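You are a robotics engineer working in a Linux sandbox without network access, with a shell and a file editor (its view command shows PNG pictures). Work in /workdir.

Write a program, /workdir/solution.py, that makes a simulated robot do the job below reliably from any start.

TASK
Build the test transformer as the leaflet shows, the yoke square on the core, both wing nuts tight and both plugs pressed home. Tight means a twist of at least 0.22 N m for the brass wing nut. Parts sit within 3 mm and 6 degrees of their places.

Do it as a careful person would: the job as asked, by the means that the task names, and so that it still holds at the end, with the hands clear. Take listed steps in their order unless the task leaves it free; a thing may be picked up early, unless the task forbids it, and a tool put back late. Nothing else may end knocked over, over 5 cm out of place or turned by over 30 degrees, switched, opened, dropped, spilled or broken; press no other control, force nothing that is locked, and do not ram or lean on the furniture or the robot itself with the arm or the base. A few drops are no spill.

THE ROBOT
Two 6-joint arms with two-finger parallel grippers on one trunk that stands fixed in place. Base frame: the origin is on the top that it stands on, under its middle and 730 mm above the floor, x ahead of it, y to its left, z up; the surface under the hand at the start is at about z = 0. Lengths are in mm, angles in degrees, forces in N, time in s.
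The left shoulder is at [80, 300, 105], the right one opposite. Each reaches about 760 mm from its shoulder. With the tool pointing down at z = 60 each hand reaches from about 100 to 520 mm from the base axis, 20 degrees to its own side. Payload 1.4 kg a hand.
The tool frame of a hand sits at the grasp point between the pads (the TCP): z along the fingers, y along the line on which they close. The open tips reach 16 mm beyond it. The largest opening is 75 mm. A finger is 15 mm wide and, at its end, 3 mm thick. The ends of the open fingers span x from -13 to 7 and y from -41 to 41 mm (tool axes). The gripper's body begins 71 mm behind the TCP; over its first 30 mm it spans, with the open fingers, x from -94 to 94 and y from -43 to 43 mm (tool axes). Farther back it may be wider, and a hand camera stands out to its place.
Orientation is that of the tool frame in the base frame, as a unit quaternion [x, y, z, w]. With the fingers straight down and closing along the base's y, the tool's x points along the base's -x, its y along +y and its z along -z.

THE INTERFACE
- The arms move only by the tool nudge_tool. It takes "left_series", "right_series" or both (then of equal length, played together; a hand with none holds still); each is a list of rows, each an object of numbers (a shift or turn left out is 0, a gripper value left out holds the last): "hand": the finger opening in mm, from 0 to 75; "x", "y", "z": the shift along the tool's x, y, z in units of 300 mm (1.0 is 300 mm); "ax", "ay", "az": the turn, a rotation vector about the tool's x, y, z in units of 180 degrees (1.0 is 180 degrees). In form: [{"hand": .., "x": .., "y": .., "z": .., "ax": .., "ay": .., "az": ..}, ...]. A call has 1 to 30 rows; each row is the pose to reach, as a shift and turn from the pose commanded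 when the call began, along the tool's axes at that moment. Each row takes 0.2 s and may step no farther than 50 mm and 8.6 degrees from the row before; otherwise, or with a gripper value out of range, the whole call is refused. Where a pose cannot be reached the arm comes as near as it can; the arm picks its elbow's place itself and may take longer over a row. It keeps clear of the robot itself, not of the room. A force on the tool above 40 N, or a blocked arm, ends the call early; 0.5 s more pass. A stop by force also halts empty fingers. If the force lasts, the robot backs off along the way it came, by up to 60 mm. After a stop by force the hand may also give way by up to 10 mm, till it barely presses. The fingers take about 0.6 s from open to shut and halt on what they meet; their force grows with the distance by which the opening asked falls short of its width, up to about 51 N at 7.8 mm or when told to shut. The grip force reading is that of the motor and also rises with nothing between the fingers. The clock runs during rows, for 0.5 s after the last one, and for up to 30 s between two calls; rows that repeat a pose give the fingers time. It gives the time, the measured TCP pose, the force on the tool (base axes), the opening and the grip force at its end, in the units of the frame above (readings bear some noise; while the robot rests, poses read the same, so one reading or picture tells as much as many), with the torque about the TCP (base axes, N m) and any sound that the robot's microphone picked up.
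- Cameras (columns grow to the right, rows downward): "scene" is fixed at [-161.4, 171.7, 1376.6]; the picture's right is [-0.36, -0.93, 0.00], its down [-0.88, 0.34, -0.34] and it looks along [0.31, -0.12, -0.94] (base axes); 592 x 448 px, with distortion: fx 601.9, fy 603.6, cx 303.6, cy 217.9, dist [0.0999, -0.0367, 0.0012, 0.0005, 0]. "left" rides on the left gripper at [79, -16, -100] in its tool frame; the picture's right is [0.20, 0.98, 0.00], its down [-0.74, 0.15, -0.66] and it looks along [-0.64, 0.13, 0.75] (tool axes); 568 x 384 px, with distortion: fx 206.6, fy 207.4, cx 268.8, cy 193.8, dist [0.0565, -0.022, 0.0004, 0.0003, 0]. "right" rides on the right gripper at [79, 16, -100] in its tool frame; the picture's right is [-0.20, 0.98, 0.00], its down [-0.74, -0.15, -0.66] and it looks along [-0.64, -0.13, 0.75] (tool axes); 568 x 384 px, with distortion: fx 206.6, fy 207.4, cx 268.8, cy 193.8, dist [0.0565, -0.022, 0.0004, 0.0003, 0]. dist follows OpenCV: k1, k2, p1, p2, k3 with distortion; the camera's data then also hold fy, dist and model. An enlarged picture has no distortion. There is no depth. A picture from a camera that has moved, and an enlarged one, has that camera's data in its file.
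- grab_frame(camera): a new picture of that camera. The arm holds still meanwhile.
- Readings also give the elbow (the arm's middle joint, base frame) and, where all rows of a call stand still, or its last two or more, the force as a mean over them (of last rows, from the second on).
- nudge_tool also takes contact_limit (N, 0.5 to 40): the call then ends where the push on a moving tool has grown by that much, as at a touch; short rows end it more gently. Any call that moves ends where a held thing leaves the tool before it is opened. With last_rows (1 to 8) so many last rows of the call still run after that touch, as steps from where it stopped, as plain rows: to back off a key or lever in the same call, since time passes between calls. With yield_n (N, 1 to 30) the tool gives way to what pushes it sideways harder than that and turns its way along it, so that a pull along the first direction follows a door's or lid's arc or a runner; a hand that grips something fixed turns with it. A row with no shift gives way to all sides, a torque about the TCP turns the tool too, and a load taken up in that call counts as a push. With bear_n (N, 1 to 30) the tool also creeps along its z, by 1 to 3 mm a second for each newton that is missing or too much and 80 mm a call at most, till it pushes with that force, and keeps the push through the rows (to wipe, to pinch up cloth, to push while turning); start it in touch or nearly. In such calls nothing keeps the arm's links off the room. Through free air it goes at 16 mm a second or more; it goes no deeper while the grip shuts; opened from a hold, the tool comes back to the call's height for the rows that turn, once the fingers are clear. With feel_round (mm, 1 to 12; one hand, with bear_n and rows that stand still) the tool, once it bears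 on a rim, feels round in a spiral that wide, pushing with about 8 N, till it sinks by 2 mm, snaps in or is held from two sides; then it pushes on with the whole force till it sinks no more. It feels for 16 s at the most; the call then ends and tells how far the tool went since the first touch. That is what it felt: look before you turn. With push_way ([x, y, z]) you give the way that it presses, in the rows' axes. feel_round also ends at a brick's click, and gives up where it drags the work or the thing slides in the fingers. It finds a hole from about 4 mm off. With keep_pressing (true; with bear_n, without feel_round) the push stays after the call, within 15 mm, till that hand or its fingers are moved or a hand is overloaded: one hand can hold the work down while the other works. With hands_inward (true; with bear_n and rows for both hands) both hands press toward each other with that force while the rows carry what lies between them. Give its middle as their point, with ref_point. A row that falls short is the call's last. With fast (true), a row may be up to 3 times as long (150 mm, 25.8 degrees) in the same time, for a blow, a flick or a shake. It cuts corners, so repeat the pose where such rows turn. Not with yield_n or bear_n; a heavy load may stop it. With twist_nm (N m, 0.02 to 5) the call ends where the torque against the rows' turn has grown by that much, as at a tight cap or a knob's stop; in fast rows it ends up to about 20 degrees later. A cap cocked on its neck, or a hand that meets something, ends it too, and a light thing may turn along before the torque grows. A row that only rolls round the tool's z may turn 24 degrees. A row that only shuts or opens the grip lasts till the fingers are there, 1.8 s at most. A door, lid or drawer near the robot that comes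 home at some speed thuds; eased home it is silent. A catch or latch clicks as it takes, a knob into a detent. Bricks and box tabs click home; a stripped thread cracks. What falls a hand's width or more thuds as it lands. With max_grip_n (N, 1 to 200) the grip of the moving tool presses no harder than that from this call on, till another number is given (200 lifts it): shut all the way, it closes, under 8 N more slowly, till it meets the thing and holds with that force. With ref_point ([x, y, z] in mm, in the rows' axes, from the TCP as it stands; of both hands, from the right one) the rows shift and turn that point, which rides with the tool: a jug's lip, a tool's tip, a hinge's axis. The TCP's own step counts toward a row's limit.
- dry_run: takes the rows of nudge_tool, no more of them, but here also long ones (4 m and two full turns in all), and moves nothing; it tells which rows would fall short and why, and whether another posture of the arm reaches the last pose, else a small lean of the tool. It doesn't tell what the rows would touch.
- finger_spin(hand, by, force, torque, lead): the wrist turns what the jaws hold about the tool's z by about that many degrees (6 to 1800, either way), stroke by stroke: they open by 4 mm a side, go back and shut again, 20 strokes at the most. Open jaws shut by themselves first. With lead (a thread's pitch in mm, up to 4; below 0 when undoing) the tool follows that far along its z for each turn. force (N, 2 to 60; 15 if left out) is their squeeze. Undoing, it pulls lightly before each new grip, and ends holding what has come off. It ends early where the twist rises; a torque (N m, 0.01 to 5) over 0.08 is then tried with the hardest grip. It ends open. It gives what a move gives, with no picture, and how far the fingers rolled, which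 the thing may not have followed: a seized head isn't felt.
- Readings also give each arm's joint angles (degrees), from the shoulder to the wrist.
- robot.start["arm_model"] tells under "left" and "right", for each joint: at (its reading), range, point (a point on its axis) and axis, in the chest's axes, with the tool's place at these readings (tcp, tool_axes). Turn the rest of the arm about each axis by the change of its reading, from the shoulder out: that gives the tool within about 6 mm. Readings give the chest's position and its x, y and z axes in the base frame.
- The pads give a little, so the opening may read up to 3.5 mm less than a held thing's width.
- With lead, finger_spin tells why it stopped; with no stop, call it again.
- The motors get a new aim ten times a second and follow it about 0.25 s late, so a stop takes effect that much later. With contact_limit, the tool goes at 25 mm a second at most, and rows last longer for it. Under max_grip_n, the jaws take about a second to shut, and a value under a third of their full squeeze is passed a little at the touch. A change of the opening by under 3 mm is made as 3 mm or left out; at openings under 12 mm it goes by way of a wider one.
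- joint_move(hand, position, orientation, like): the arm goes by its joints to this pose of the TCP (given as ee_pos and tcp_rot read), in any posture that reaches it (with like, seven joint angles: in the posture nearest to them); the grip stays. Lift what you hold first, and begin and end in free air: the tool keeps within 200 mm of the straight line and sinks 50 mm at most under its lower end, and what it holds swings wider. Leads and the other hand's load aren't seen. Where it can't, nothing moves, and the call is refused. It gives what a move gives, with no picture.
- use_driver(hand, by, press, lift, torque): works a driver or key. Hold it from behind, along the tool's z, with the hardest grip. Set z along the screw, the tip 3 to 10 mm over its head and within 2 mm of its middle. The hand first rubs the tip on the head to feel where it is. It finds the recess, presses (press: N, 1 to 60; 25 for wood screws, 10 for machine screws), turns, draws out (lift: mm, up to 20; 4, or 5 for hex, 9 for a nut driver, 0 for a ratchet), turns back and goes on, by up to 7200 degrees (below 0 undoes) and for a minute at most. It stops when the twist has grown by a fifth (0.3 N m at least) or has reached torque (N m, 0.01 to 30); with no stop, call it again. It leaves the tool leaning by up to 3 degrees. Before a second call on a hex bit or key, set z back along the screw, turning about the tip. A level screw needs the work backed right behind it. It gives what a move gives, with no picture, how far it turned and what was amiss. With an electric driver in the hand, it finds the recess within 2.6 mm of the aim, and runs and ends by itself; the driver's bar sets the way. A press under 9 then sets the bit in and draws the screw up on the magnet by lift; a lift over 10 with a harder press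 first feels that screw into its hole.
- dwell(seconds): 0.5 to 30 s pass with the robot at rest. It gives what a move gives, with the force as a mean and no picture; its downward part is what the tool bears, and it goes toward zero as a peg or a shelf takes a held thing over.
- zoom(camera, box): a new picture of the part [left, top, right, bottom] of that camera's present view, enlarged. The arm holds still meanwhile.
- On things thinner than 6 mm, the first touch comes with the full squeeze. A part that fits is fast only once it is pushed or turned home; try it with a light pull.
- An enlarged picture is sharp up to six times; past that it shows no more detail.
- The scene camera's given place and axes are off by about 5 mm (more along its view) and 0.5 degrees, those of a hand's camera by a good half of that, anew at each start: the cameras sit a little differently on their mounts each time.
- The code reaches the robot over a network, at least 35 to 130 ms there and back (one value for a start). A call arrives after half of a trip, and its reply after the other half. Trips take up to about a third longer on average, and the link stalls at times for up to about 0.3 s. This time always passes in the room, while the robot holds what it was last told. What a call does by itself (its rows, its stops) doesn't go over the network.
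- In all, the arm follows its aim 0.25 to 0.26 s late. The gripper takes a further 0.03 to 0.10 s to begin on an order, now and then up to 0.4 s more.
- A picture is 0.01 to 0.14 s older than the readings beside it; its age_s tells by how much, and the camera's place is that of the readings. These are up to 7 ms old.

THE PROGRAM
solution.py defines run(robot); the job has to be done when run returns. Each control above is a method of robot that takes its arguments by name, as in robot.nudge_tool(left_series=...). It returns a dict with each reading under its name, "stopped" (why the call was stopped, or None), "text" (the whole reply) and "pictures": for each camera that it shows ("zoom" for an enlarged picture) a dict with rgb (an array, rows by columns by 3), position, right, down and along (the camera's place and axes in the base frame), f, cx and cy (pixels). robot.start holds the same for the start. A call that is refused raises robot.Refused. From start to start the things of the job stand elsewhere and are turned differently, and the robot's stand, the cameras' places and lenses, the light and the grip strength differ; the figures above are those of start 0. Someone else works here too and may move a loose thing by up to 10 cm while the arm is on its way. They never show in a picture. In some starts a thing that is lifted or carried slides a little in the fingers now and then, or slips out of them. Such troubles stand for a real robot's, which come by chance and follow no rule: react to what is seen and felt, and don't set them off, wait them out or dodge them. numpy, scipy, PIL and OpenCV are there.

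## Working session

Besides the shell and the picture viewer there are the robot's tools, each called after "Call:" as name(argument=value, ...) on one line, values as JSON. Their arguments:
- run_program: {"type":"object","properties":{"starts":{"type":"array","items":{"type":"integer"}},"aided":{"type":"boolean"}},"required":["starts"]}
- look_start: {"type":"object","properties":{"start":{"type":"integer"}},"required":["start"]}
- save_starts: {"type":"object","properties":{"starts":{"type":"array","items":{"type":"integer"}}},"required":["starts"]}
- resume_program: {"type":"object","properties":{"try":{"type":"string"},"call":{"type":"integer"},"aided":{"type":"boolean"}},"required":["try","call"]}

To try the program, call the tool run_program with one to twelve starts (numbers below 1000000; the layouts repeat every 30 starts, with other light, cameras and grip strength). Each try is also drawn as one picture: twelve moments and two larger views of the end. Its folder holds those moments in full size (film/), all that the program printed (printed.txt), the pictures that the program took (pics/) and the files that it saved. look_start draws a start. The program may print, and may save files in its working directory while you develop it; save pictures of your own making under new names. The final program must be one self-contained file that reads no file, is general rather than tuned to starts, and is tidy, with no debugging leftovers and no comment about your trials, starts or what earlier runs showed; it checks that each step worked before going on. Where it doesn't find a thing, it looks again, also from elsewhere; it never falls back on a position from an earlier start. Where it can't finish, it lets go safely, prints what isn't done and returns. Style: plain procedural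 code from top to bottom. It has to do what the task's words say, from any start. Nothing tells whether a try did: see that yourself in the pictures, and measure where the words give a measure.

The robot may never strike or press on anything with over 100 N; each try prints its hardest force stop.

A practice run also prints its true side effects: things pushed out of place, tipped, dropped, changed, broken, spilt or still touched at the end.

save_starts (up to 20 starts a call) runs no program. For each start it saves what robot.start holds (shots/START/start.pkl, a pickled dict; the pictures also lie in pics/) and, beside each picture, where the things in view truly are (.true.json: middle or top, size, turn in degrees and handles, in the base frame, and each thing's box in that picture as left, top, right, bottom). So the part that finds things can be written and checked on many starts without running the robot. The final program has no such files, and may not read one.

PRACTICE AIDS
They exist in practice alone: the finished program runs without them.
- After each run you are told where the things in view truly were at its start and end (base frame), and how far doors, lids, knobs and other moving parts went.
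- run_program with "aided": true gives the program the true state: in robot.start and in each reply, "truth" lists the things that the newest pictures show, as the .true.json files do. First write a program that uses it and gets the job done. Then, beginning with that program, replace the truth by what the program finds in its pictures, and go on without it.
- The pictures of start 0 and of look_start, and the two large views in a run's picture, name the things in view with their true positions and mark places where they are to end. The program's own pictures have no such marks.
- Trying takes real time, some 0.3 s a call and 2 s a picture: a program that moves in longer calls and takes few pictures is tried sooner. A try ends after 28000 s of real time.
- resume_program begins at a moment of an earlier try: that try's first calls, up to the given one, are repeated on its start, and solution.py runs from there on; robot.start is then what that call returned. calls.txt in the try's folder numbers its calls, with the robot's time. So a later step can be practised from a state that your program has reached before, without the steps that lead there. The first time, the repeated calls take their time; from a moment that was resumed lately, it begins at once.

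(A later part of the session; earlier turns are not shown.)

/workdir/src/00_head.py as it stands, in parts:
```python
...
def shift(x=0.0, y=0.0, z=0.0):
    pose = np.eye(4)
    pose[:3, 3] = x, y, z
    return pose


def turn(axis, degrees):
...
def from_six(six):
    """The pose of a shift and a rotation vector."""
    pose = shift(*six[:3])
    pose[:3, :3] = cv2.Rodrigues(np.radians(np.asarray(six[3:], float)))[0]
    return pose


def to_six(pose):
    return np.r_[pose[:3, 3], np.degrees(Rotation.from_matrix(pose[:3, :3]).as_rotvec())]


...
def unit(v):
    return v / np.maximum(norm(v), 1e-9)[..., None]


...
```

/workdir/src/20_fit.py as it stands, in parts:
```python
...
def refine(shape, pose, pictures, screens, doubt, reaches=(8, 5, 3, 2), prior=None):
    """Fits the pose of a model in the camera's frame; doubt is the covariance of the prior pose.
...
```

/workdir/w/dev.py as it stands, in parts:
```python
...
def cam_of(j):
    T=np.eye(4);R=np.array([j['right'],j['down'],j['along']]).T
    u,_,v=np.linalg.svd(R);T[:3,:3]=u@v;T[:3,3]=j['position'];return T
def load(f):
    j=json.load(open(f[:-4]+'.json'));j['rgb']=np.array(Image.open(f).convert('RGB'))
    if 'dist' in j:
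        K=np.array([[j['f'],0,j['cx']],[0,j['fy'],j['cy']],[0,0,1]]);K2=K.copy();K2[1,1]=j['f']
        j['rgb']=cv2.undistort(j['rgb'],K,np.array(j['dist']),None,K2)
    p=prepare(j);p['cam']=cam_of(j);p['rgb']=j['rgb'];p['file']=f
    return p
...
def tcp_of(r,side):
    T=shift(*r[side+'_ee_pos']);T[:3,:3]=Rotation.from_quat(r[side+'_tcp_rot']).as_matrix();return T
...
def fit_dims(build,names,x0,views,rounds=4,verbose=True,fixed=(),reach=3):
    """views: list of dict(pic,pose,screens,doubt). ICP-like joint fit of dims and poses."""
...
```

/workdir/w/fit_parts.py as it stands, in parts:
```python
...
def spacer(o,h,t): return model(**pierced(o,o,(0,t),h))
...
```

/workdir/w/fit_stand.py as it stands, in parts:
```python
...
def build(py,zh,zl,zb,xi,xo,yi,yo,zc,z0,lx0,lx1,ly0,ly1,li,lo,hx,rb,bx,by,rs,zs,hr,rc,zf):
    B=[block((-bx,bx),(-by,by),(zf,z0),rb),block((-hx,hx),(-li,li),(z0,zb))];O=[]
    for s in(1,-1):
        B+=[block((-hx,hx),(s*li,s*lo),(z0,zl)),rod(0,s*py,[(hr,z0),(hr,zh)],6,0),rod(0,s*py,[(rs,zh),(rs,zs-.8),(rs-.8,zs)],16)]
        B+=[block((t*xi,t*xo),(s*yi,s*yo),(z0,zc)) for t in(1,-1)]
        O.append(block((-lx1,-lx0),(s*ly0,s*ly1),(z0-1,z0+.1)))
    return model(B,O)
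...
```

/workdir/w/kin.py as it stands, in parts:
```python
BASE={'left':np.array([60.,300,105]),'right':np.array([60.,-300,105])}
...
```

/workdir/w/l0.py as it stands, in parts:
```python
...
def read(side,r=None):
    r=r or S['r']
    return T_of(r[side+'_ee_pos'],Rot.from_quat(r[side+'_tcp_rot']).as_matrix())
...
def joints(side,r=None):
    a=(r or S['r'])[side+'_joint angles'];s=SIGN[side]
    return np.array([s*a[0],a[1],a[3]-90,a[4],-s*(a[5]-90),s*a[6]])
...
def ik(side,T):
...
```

View /workdir/w/a.png

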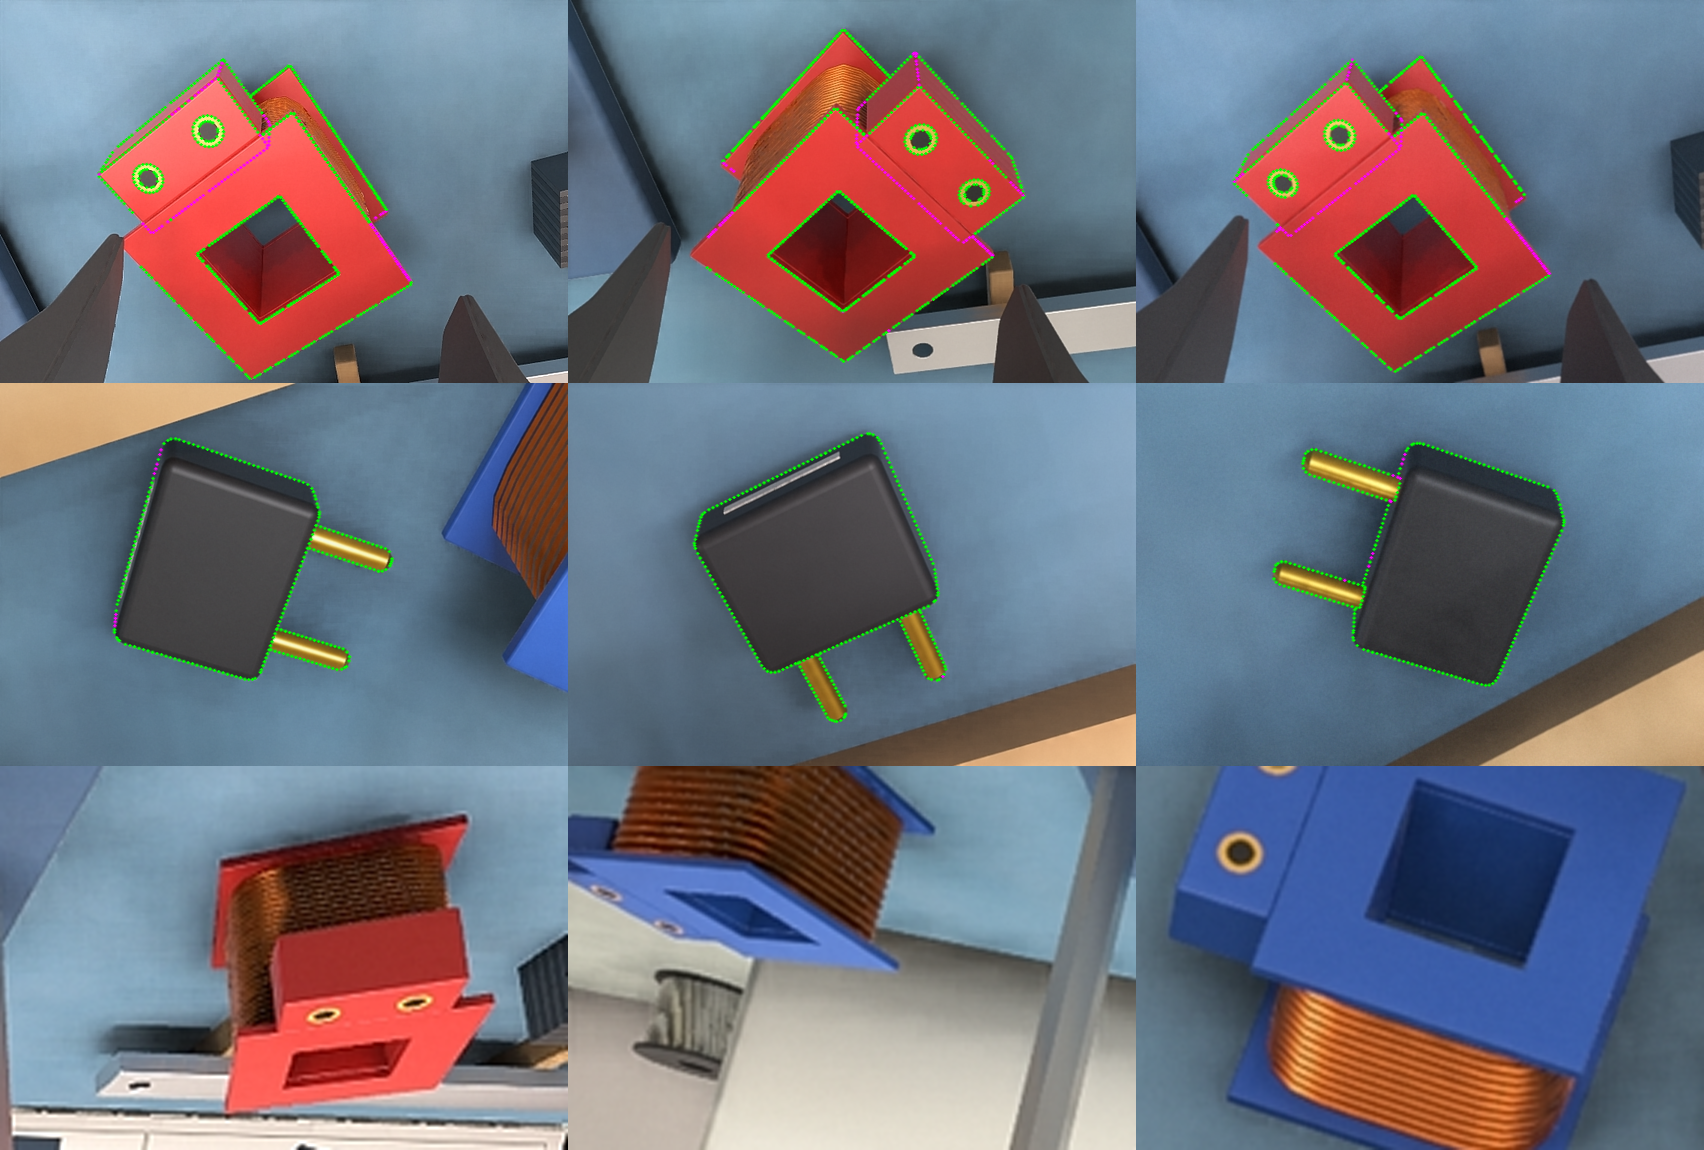

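```bash
cd /workdir; cat > w/fit_stand3.py <<'EOF'
import sys; sys.path.insert(0,'/workdir/w')
from fit_stand import *
import fit_parts
V=pickle.load(open('w/standviews2.pkl','rb'))
for v in V: v['pic']=load(v['pic'])
x0=[90,144,118.2,52.2,13.2,23.8,18.1,65.5,52.2,27,42,54,27,57,29,54.8,12.9,3.8,60,105,2.95,167,6.9,0.01,12.3]
x=fit_dims(build,names,x0,V,rounds=4,fixed=('rc','py'))
m=build(*x);sp=fit_parts.spacer(24,27.2,8);out=[]
for v in V:
    b=refine(m,v['pose'],[v['pic']],v['screens'],v['doubt'],(3,2));v['pose']=b['pose'];v['met']=b['met'];v['info']=b['information']
    f=refine(sp,v['pose']@shift(-75,175,10),[v['pic']],v['screens']+[(m,v['pose'],0)],np.diag([3,3,3,.05,.05,.05])**2.)
    if f['count']>60 and f['met']>.8: out.append(to_six(inv(v['pose'])@f['pose'])[:3])
print(np.array(out))
pickle.dump([{k:(v if k!='pic' else v['file']) for k,v in w.items()} for w in V],open('w/standviews3.pkl','wb'))
M={}
for v in V: M.setdefault((v['run'],v['side']),[]).append(to_six(v['screens'][0][1]@np.eye(4)))
for k,a in M.items(): print(k,np.mean(a,0),np.std(a,0))
EOF
time python3 w/fit_stand3.py
```

```text
met 0.89 py=90.00 zh=144.11 zl=118.38 zb=52.28 xi=13.32 xo=23.78 yi=18.19 yo=65.66 zc=52.18 z0=26.87 lx0=41.97 lx1=54.07 ly0=26.95 ly1=57.05 li=29.09 lo=54.90 hx=12.94 rb=3.66 bx=60.11 by=105.25 rs=2.96 zs=166.20 hr=6.05 rc=0.01 zf=12.32
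met 0.89 py=90.00 zh=144.12 zl=118.38 zb=52.29 xi=13.32 xo=23.78 yi=18.19 yo=65.66 zc=52.18 z0=26.87 lx0=41.97 lx1=54.07 ly0=26.95 ly1=57.05 li=29.10 lo=54.90 hx=12.94 rb=3.66 bx=60.12 by=105.25 rs=2.97 zs=166.16 hr=6.03 rc=0.01 zf=12.33
sd zh=0.35 zl=0.35 zb=0.35 xi=0.02 xo=0.01 yi=0.02 yo=0.02 zc=0.35 z0=0.35 lx0=0.02 lx1=0.02 ly0=0.03 ly1=0.03 li=0.01 lo=0.02 hx=0.01 rb=0.09 bx=0.03 by=0.04 rs=0.02 zs=0.36 hr=0.01 zf=0.35
[[-74.7  175.27   8.17]
 [-74.5  175.6    8.19]
 [-75.09 175.25   8.48]
 [-74.9  175.05   8.09]
 [-74.93 174.92   8.56]
 [-75.01 174.5    8.84]
 [-75.27 174.96   8.67]
 [-75.04 175.46   8.3 ]
 [-74.99 174.47   8.69]
 [-74.9  174.9    8.52]
 [-75.17 174.83   8.82]
 [-74.99 174.78   8.6 ]
 [-75.26 174.4    8.77]
 [-75.47 175.04   8.58]
 [-75.15 175.25   8.5 ]
 [-75.06 174.43   8.66]
 [-74.94 174.78   8.62]
 [-75.02 175.22   8.67]
 [-75.49 175.08   8.92]
 [-75.47 175.21   9.08]
 [-74.87 174.74   8.85]
 [-74.88 174.66   8.69]
 [-75.05 174.4    8.95]
 [-75.09 175.02   8.58]
 [-75.17 175.11   8.71]
 [-75.05 174.32   8.64]
 [-74.95 174.54   8.72]]
('runs/007_start0', 'left') [ -0.15  -5.23 128.41  34.33  27.89 -74.69] [0.09 0.55 0.13 0.07 0.07 0.07]
('runs/007_start0', 'right') [ -0.05  -5.74 128.05  29.53  36.16 -96.83] [0.55 0.28 0.19 0.06 0.08 0.06]
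('runs/007_start9', 'left') [  0.26  -5.11 128.36  34.31  27.96 -74.77] [0.18 0.28 0.17 0.06 0.07 0.05]
('runs/007_start9', 'right') [ -0.23  -5.44 129.29  29.52  36.23 -96.91] [0.41 0.5  0.26 0.07 0.1  0.06]
('runs/007_start5', 'left') [ -0.14  -5.31 128.3   34.4   27.86 -74.7 ] [0.17 0.18 0.26 0.06 0.06 0.04]
('runs/007_start5', 'right') [ -0.11  -5.4  129.12  29.6   36.17 -96.76] [0.35 0.31 0.26 0.07 0.07 0.05]
real	0m28.656s
user	0m27.846s
sys	0m0.306s
```

```bash
cd /workdir; python3 - <<'EOF'
import sys; sys.path.insert(0,'/workdir/w')
from dev import *
for side in SIDES:
    A=[]
    for s in range(30):
        d=pickle.load(open(f'shots/{s}/start.pkl','rb'))
        A.append((inv(tcp_of(d,side))@cam_of(d['pictures'][side]))[:3])
    np.set_printoptions(precision=4)
    print(np.mean(A,0),np.std(A,0)[:,3])
EOF
cat > w/armfit.py <<'EOF'
import sys; sys.path.insert(0,'/workdir/w')
from dev import *
import l0
from scipy.optimize import least_squares
def mount(side):
    s=1 if side=='left' else -1
    T=np.eye(4);p=np.array([78.6,-16.3*s,-100.3]);a=unit(np.array([-.6431,.1333*s,.7541]));r=unit(np.array([.2030*s,.9792,0]));r=unit(r-a*(a@r))
    T[:3,:3]=np.array([r,np.cross(a,r),a]).T;T[:3,3]=p;return T
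V=pickle.load(open('w/standviews3.pkl','rb'))
G={}
for v in V:
    j=json.load(open(v['pic'][:-4]+'.json'));cam=cam_of(j);side=v['side']
    q=l0.ik(side,cam@inv(mount(side)))
    true=shift(345,v['off'],1.55)@inv(v['pose'])
    G.setdefault((v['run'],side),[]).append((q,true,l0.joints(side,v['r'])))
for (run,side),L in G.items():
    print(run,side,'q noise',np.std([a-c for a,b,c in L],0),np.mean([a-c for a,b,c in L],0))
    for q,true,_ in L:
        print('   ',q,l0.ik(side,true@inv(mount(side)))-q)
    if run.endswith('9'): break
EOF
python3 w/armfit.py
```

```text
[[   0.2031   -0.7384   -0.643    78.6544]
 [   0.9791    0.153     0.1337  -16.3881]
 [  -0.0003   -0.6568    0.7541 -100.2726]] [0.537  0.2362 0.5309]
[[  -0.2028   -0.7388   -0.6427   78.6563]
 [   0.9792   -0.1526   -0.1335   16.5133]
 [   0.0006   -0.6564    0.7544 -100.9514]] [0.798  0.8403 0.205 ]
runs/007_start0 left q noise [0.04 0.05 0.13 0.05 0.04 0.03] [ 0.03  0.03 -0.05  0.08 -0.02 -0.03]
    [-34.24   7.44 -14.66  77.98  -5.38  14.36] [ 0.97  3.99 -3.96  5.36  0.75  4.24]
    [-50.94  10.05 -14.72  67.03   3.46  35.9 ] [ 1.46  3.03 -2.4   4.7   0.49  4.73]
    [-44.35   8.5  -12.36  66.01  -0.98 -40.67] [ 1.3   3.94 -3.78  5.52  0.06  5.  ]
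    [-51.14   6.29   1.56  68.37   0.94 -50.29] [ 2.23  3.58 -2.94  4.92  0.19  5.52]
    [-68.78   1.64  10.52  61.6   36.26 -63.34] [ 2.78  2.15 -0.62  2.37 -0.19  6.59]
    [-50.32   3.12   4.8   72.08   2.   -10.31] [ 1.73  3.49 -2.68  4.7   0.73  5.03]
    [-48.31   8.64  -2.06  70.5   -8.31 -38.33] [ 1.68  3.95 -3.68  5.68  0.56  5.24]
    [-45.55  -0.25  -1.52  66.33  -6.78  80.48] [ 1.28  2.72 -1.44  3.98  0.56  4.82]
    [-30.21   4.99  -6.44  69.41 -12.06 -62.25] [ 1.09  4.06 -3.95  5.31  0.1   4.75]
    [-34.06   7.55 -14.51  77.62  -5.66  14.53] [ 1.02  3.94 -3.89  5.3   0.59  4.23]
runs/007_start0 right q noise [0.04 0.06 0.08 0.09 0.03 0.06] [-0.09  0.22 -0.33  0.12  0.1  -0.08]
    [ 33.71   8.07 -15.54  78.37   5.17 -14.85] [-2.66  0.83 -0.34  1.72  4.14  0.83]
    [ 51.09  10.97 -15.49  66.92  -3.64 -35.95] [-2.42  0.1   0.84  1.21  4.48  0.93]
    [ 44.52   8.91 -12.79  66.04   0.89  40.85] [-2.44  0.47  0.25  1.95  4.31  0.61]
    [51.69  7.34  0.81 67.98 -1.44 50.81] [-2.94  0.1   0.78  1.72  4.06  0.29]
    [ 68.54   2.12   9.76  61.85 -36.49  62.8 ] [-2.91 -0.84  1.89  0.5   4.39  0.08]
    [50.19  3.52  4.32 72.25 -1.99 10.27] [-2.69  0.17  0.58  1.48  3.85  0.43]
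    [48.59  8.14 -1.07 69.8   8.19 38.71] [-2.69  0.36  0.41  2.07  3.9   0.44]
    [ 45.71  -0.22  -1.41  65.94   6.68 -80.61] [-2.29  0.3   0.5   1.5   4.65  0.88]
    [30.18  5.69 -7.29 69.55 11.87 62.18] [-2.55  0.76 -0.23  2.24  4.22  0.43]
    [ 34.2    7.57 -14.49  77.47   5.46 -14.63] [-2.69  0.84 -0.34  1.69  4.17  0.82]
runs/007_start9 left q noise [0.05 0.04 0.06 0.06 0.03 0.05] [-0.06  0.06 -0.06  0.09  0.01  0.03]
    [-34.     7.58 -14.42  77.8   -5.26  14.59] [-1.14 -2.73  3.1  -3.74  0.43 -0.14]
    [-51.09   9.98 -14.07  65.99   3.51  35.89] [-1.73 -1.55  1.98 -3.28  0.89 -0.3 ]
    [-44.95   8.68 -12.1   65.74  -0.63 -40.9 ] [-1.84 -2.58  3.33 -3.71  1.12 -0.14]
    [-51.99   6.68   1.62  67.75   1.71 -50.61] [-2.05 -2.14  2.84 -3.51  0.86 -0.85]
    [-69.11   1.81  10.03  61.63  36.68 -63.35] [-2.72 -0.37  0.98 -1.01  1.06 -2.02]
    [-50.61   3.28   5.45  71.71   2.07 -10.47] [-2.15 -2.03  2.39 -3.34  0.61 -0.9 ]
    [-48.45   8.01  -0.86  70.01  -8.47 -38.32] [-2.09 -2.45  3.16 -3.95  0.85 -0.73]
    [-45.82   0.01  -1.36  66.25  -6.66  80.54] [-2.33 -1.47  1.53 -3.21  0.87 -0.71]
    [-30.15   4.93  -6.65  69.58 -12.01 -61.99] [-1.66 -3.36  3.79 -3.93  0.75 -0.2 ]
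    [-34.37   7.86 -15.15  78.02  -5.4   14.31] [-1.2  -2.76  3.12 -3.75  0.4  -0.19]
```

```bash
cd /workdir; cat > w/armfit2.py <<'EOF'
import io,contextlib,itertools
with contextlib.redirect_stdout(io.StringIO()):
    exec(open('w/armfit.py').read())
def fkE(side,q,E):
    T=shift(*l0.BASE[side])@from_six(E[0])@turn('z',q[0])
    for k,(off,R) in enumerate((((20,0,0),turn('y',q[1])),((0,0,264),turn('y',q[2])),((245,0,60),turn('y',q[3])),((74,0,0),turn('z',q[4])),((35.3,0,0),turn('x',q[5])))):
        T=T@shift(*off)@from_six(E[k+1])@R
    T0=np.eye(4);T0[:3,:3]=l0.TOOL0
    return T@from_six(E[6])@shift(131,0,-44)@T0@from_six(E[7])
def lin(side,L):
    J=[];r=[]
    for q,true,_ in L:
        T=fkE(side,q,np.zeros((8,6)));r.append(to_six(inv(T)@true@inv(mount(side))))
        J.append(np.array([to_six(inv(T)@fkE(side,q,e.reshape(8,6)*.01))*100 for e in np.eye(48)]).T)
    return np.array(J),np.array(r)
def test(idx,show=False,sig=None):
    out=[]
    for (run,side),L in G.items():
        J,_=JJ[run,side];x=np.zeros(48);W=np.array([1,1,1,4,4,4.])
        for it in range(3):
            r=np.array([to_six(inv(fkE(side,q,x.reshape(8,6)))@true@inv(mount(side))) for q,true,_ in L])
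            A=(J[:,:,idx]*W[:,None]).reshape(-1,len(idx));lam=np.eye(len(idx))*.02
            x[idx]+=np.linalg.solve(A.T@A+lam,A.T@(r*W).ravel()-lam@x[idx])
        out.append(r)
        if show: print(run[-6:],side,x[idx],r.std(0))
    return np.sqrt((np.vstack(out)**2).mean(0))
JJ={k:lin(k[1],L) for k,L in G.items()}
if __name__=='__main__':
    jo=[5,10,16,22,29,33];mt=list(range(42,48))
    print('joint+mount',test(sorted(set(jo+mt))))
    for k in range(7): print('mount+frame',k,test(sorted(set(mt+list(range(6*k,6*k+6))))),'+joints',test(sorted(set(jo+mt+list(range(6*k,6*k+6))))))
    print('all',test(list(range(48))))
EOF
python3 w/armfit2.py
```

```text
joint+mount [1.25 1.32 1.05 0.28 0.2  0.19]
mount+frame 0 [2.02 1.34 2.07 0.44 0.46 0.3 ] +joints [0.48 0.58 0.31 0.07 0.06 0.14]
mount+frame 1 [1.34 1.02 1.23 0.14 0.11 0.24] +joints [1.07 0.96 0.86 0.16 0.1  0.17]
mount+frame 2 [1.51 1.26 1.1  0.14 0.13 0.26] +joints [1.13 1.01 1.02 0.16 0.11 0.17]
mount+frame 3 [1.16 1.14 1.19 0.2  0.13 0.22] +joints [1.13 1.22 0.85 0.2  0.11 0.13]
mount+frame 4 [1.32 1.08 1.2  0.19 0.11 0.17] +joints [0.89 1.09 1.   0.15 0.1  0.17]
mount+frame 5 [1.64 1.44 2.1  0.19 0.15 0.65] +joints [1.14 1.25 1.02 0.23 0.15 0.16]
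mount+frame 6 [5.03 5.26 2.3  1.89 1.29 0.63] +joints [1.25 1.31 1.05 0.28 0.2  0.19]
all [0.37 0.41 0.15 0.07 0.05 0.09]
```

```bash
cd /workdir && ls -la . src w runs | head -120 && cat src/00_head.py src/10_shapes.py
```

```text
.:
total 40
drwxr-xr-x  8 agent agent 4096 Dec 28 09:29 .
drwxr-xr-x 22 root  root  4096 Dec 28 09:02 ..
drwxr-xr-x  2 agent agent 4096 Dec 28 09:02 pics
drwxr-xr-x  9 agent agent 4096 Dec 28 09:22 runs
drwxr-xr-x 32 agent agent 4096 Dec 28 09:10 shots
-rw-r--r--  1 agent agent 7502 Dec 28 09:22 solution.py
drwxr-xr-x  2 agent agent 4096 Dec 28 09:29 src
drwxr-xr-x  3 agent agent 4096 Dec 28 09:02 start0
drwxr-xr-x  2 agent agent 4096 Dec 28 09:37 w

runs:
total 36
drwxr-xr-x 9 agent agent 4096 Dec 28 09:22 .
drwxr-xr-x 8 agent agent 4096 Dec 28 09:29 ..
drwxr-xr-x 3 agent agent 4096 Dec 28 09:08 002_start1
drwxr-xr-x 4 agent agent 4096 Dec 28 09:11 004_start0
drwxr-xr-x 4 agent agent 4096 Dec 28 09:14 005_start0
drwxr-xr-x 4 agent agent 4096 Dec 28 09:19 006_start0
drwxr-xr-x 4 agent agent 4096 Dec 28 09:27 007_start0
drwxr-xr-x 4 agent agent 4096 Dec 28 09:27 007_start5
drwxr-xr-x 4 agent agent 4096 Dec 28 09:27 007_start9

src:
total 24
drwxr-xr-x 2 agent agent 4096 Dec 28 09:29 .
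drwxr-xr-x 8 agent agent 4096 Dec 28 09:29 ..
-rw-r--r-- 1 agent agent 2059 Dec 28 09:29 00_head.py
-rw-r--r-- 1 agent agent 2832 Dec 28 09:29 10_shapes.py
-rw-r--r-- 1 agent agent 6625 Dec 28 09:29 20_fit.py

w:
total 6692
drwxr-xr-x 2 agent agent    4096 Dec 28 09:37 .
drwxr-xr-x 8 agent agent    4096 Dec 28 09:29 ..
-rw-r--r-- 1 agent agent 2082499 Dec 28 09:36 a.png
-rw-r--r-- 1 agent agent     911 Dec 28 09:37 armfit.py
-rw-r--r-- 1 agent agent    1697 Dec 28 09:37 armfit2.py
-rw-r--r-- 1 agent agent 3716392 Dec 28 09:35 b.png
-rw-r--r-- 1 agent agent    2116 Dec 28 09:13 base0.py
-rw-r--r-- 1 agent agent    4860 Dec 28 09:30 dev.py
-rw-r--r-- 1 agent agent    1361 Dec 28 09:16 e1.py
-rw-r--r-- 1 agent agent    1614 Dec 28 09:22 e2.py
-rw-r--r-- 1 agent agent    3745 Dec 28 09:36 fit_parts.py
-rw-r--r-- 1 agent agent    1736 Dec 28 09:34 fit_stand.py
-rw-r--r-- 1 agent agent     829 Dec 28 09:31 fit_stand2.py
-rw-r--r-- 1 agent agent    1024 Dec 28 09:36 fit_stand3.py
-rw-r--r-- 1 agent agent    3772 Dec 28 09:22 kin.py
-rw-r--r-- 1 agent agent     984 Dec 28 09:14 kin0.py
-rw-r--r-- 1 agent agent    4729 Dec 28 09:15 l0.py
-rw-r--r-- 1 agent agent     862 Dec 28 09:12 sheet.py
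-rw-r--r-- 1 agent agent  309342 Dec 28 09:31 standviews.pkl
-rw-r--r-- 1 agent agent  328890 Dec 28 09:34 standviews2.pkl
-rw-r--r-- 1 agent agent  328924 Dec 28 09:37 standviews3.pkl
"""Builds the test transformer of the leaflet with two arms and their hand cameras.

Every part is a small solid model whose edges are fitted to enlarged pictures. The
fits also calibrate the arms, whose readings are off by degrees, and guide each part
onto its place. Lengths are in mm, angles in degrees, poses are 4 x 4 matrices.
"""
import cv2
import numpy as np
from scipy.spatial import ConvexHull
from scipy.spatial.transform import Rotation

cv2.setNumThreads(1)
EYE = np.eye(4)
SIDES = ("left", "right")
S = {}  # all that is known at present: readings, commands, calibration, parts


# ---------------------------------------------------------------- poses

def shift(x=0.0, y=0.0, z=0.0):
    pose = np.eye(4)
    pose[:3, 3] = x, y, z
    return pose


def turn(axis, degrees):
    i, j = {"x": (1, 2), "y": (2, 0), "z": (0, 1)}[axis]
    pose = np.eye(4)
    pose[i, i] = pose[j, j] = np.cos(np.radians(degrees))
    pose[j, i] = np.sin(np.radians(degrees))
    pose[i, j] = -pose[j, i]
    return pose


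def inv(pose):
    back = np.eye(4)
    back[:3, :3] = pose[:3, :3].T
    back[:3, 3] = -pose[:3, :3].T @ pose[:3, 3]
    return back


def apply(pose, points):
    return np.asarray(points, float) @ pose[:3, :3].T + pose[:3, 3]


def from_six(six):
    """The pose of a shift and a rotation vector."""
    pose = shift(*six[:3])
    pose[:3, :3] = cv2.Rodrigues(np.radians(np.asarray(six[3:], float)))[0]
    return pose


def to_six(pose):
    return np.r_[pose[:3, 3], np.degrees(Rotation.from_matrix(pose[:3, :3]).as_rotvec())]


def between(a, b, share):
    return a @ from_six(share * to_six(inv(a) @ b))


def apart(a, b):
    """How far two poses are from each other: (mm, degrees)."""
    six = to_six(inv(a) @ b)
    return norm(six[:3]), norm(six[3:])


def norm(v):
    return np.linalg.norm(v, axis=-1)


def unit(v):
    return v / np.maximum(norm(v), 1e-9)[..., None]


def wrap(degrees, period=360.0):
    return (degrees + period / 2) % period - period / 2


def bearing(v):
    return np.degrees(np.arctan2(v[1], v[0]))


# ---------------------------------------------------------------- solid models

def block(x, y, z, rounded=0.0):
    """The corner points of a box with these ranges."""
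    corners = np.array([(a, b, c) for a in x for b in y for c in z], float)
    if not rounded:
        return corners
    out = np.sign(corners - corners.mean(0))
    ways = unit(np.array([(a, b, 3 - a - b) for a in range(4) for b in range(4 - a)], float))
    return (corners[:, None] + rounded * out[:, None] * (ways - 1)).reshape(-1, 3)


def rod(x, y, rings, facets=24, start=0.0):
    """The points of an upright round body with rings of (radius, z)."""
    a = np.radians(start + np.arange(facets) * 360 / facets)
    return np.vstack([np.c_[x + r * np.cos(a), y + r * np.sin(a), np.full(facets, z)] for r, z in rings])


def faces_of(points):
    planes = ConvexHull(points).equations
    return planes[np.unique(planes.round(4), axis=0, return_index=True)[1]]


def edges_of(points, spacing):
    """Samples of a convex body's edges: point, direction, both faces' normals, length, sharpness."""
    hull, rows = ConvexHull(points), []
    for i, corners in enumerate(hull.simplices):
        for k, j in enumerate(hull.neighbors[i]):
            n1, n2 = hull.equations[i, :3], hull.equations[j, :3]
            if j > i and n1 @ n2 < 0.9999:
                a, b = points[corners[k - 1]], points[corners[k - 2]]
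                count = int(np.ceil(norm(b - a) / spacing))
                along = a + (b - a) * ((np.arange(count) + 0.5) / count)[:, None]
                rest = np.r_[unit(b - a), n1, n2, norm(b - a) / count, n1 @ n2 < 0.6]
                rows.append(np.c_[along, np.tile(rest, (count, 1))])
    return np.vstack(rows)


def model(bodies=(), outlines=(), hollows=(), fill=(), spacing=1.5):
    """Bodies have edges and hide things, outlines and hollows have only edges, fill only hides."""
    edges = [edges_of(p, spacing) for p in (*bodies, *outlines)]
    for points in hollows:
        rim = edges_of(points, spacing)
        rim[:, 6:12] = 0
        edges.append(rim[rim[:, 13] > 0])
    solids = [*bodies, *fill]
    return {"edges": np.vstack(edges) if edges else np.zeros((0, 14)), "solids": solids,
            "faces": [faces_of(p) for p in solids],
            "balls": np.array([np.r_[p.mean(0), norm(p - p.mean(0)).max()] for p in solids])}


def pierced(x, y, z, hole, at=(0.0,)):
    """A slab with square holes along y, as the arguments of model()."""
    h = hole / 2
    cuts = [-y] + [c + s for c in at for s in (-h, h)] + [y]
    fill = [block((-x, -h), (-y, y), z), block((h, x), (-y, y), z)]
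    fill += [block((-x, x), cuts[i:i + 2], z) for i in range(0, len(cuts), 2)]
    return {"outlines": [block((-x, x), (-y, y), z)], "fill": fill,
            "hollows": [block((-h, h), (c - h, c + h), z) for c in at]}
```

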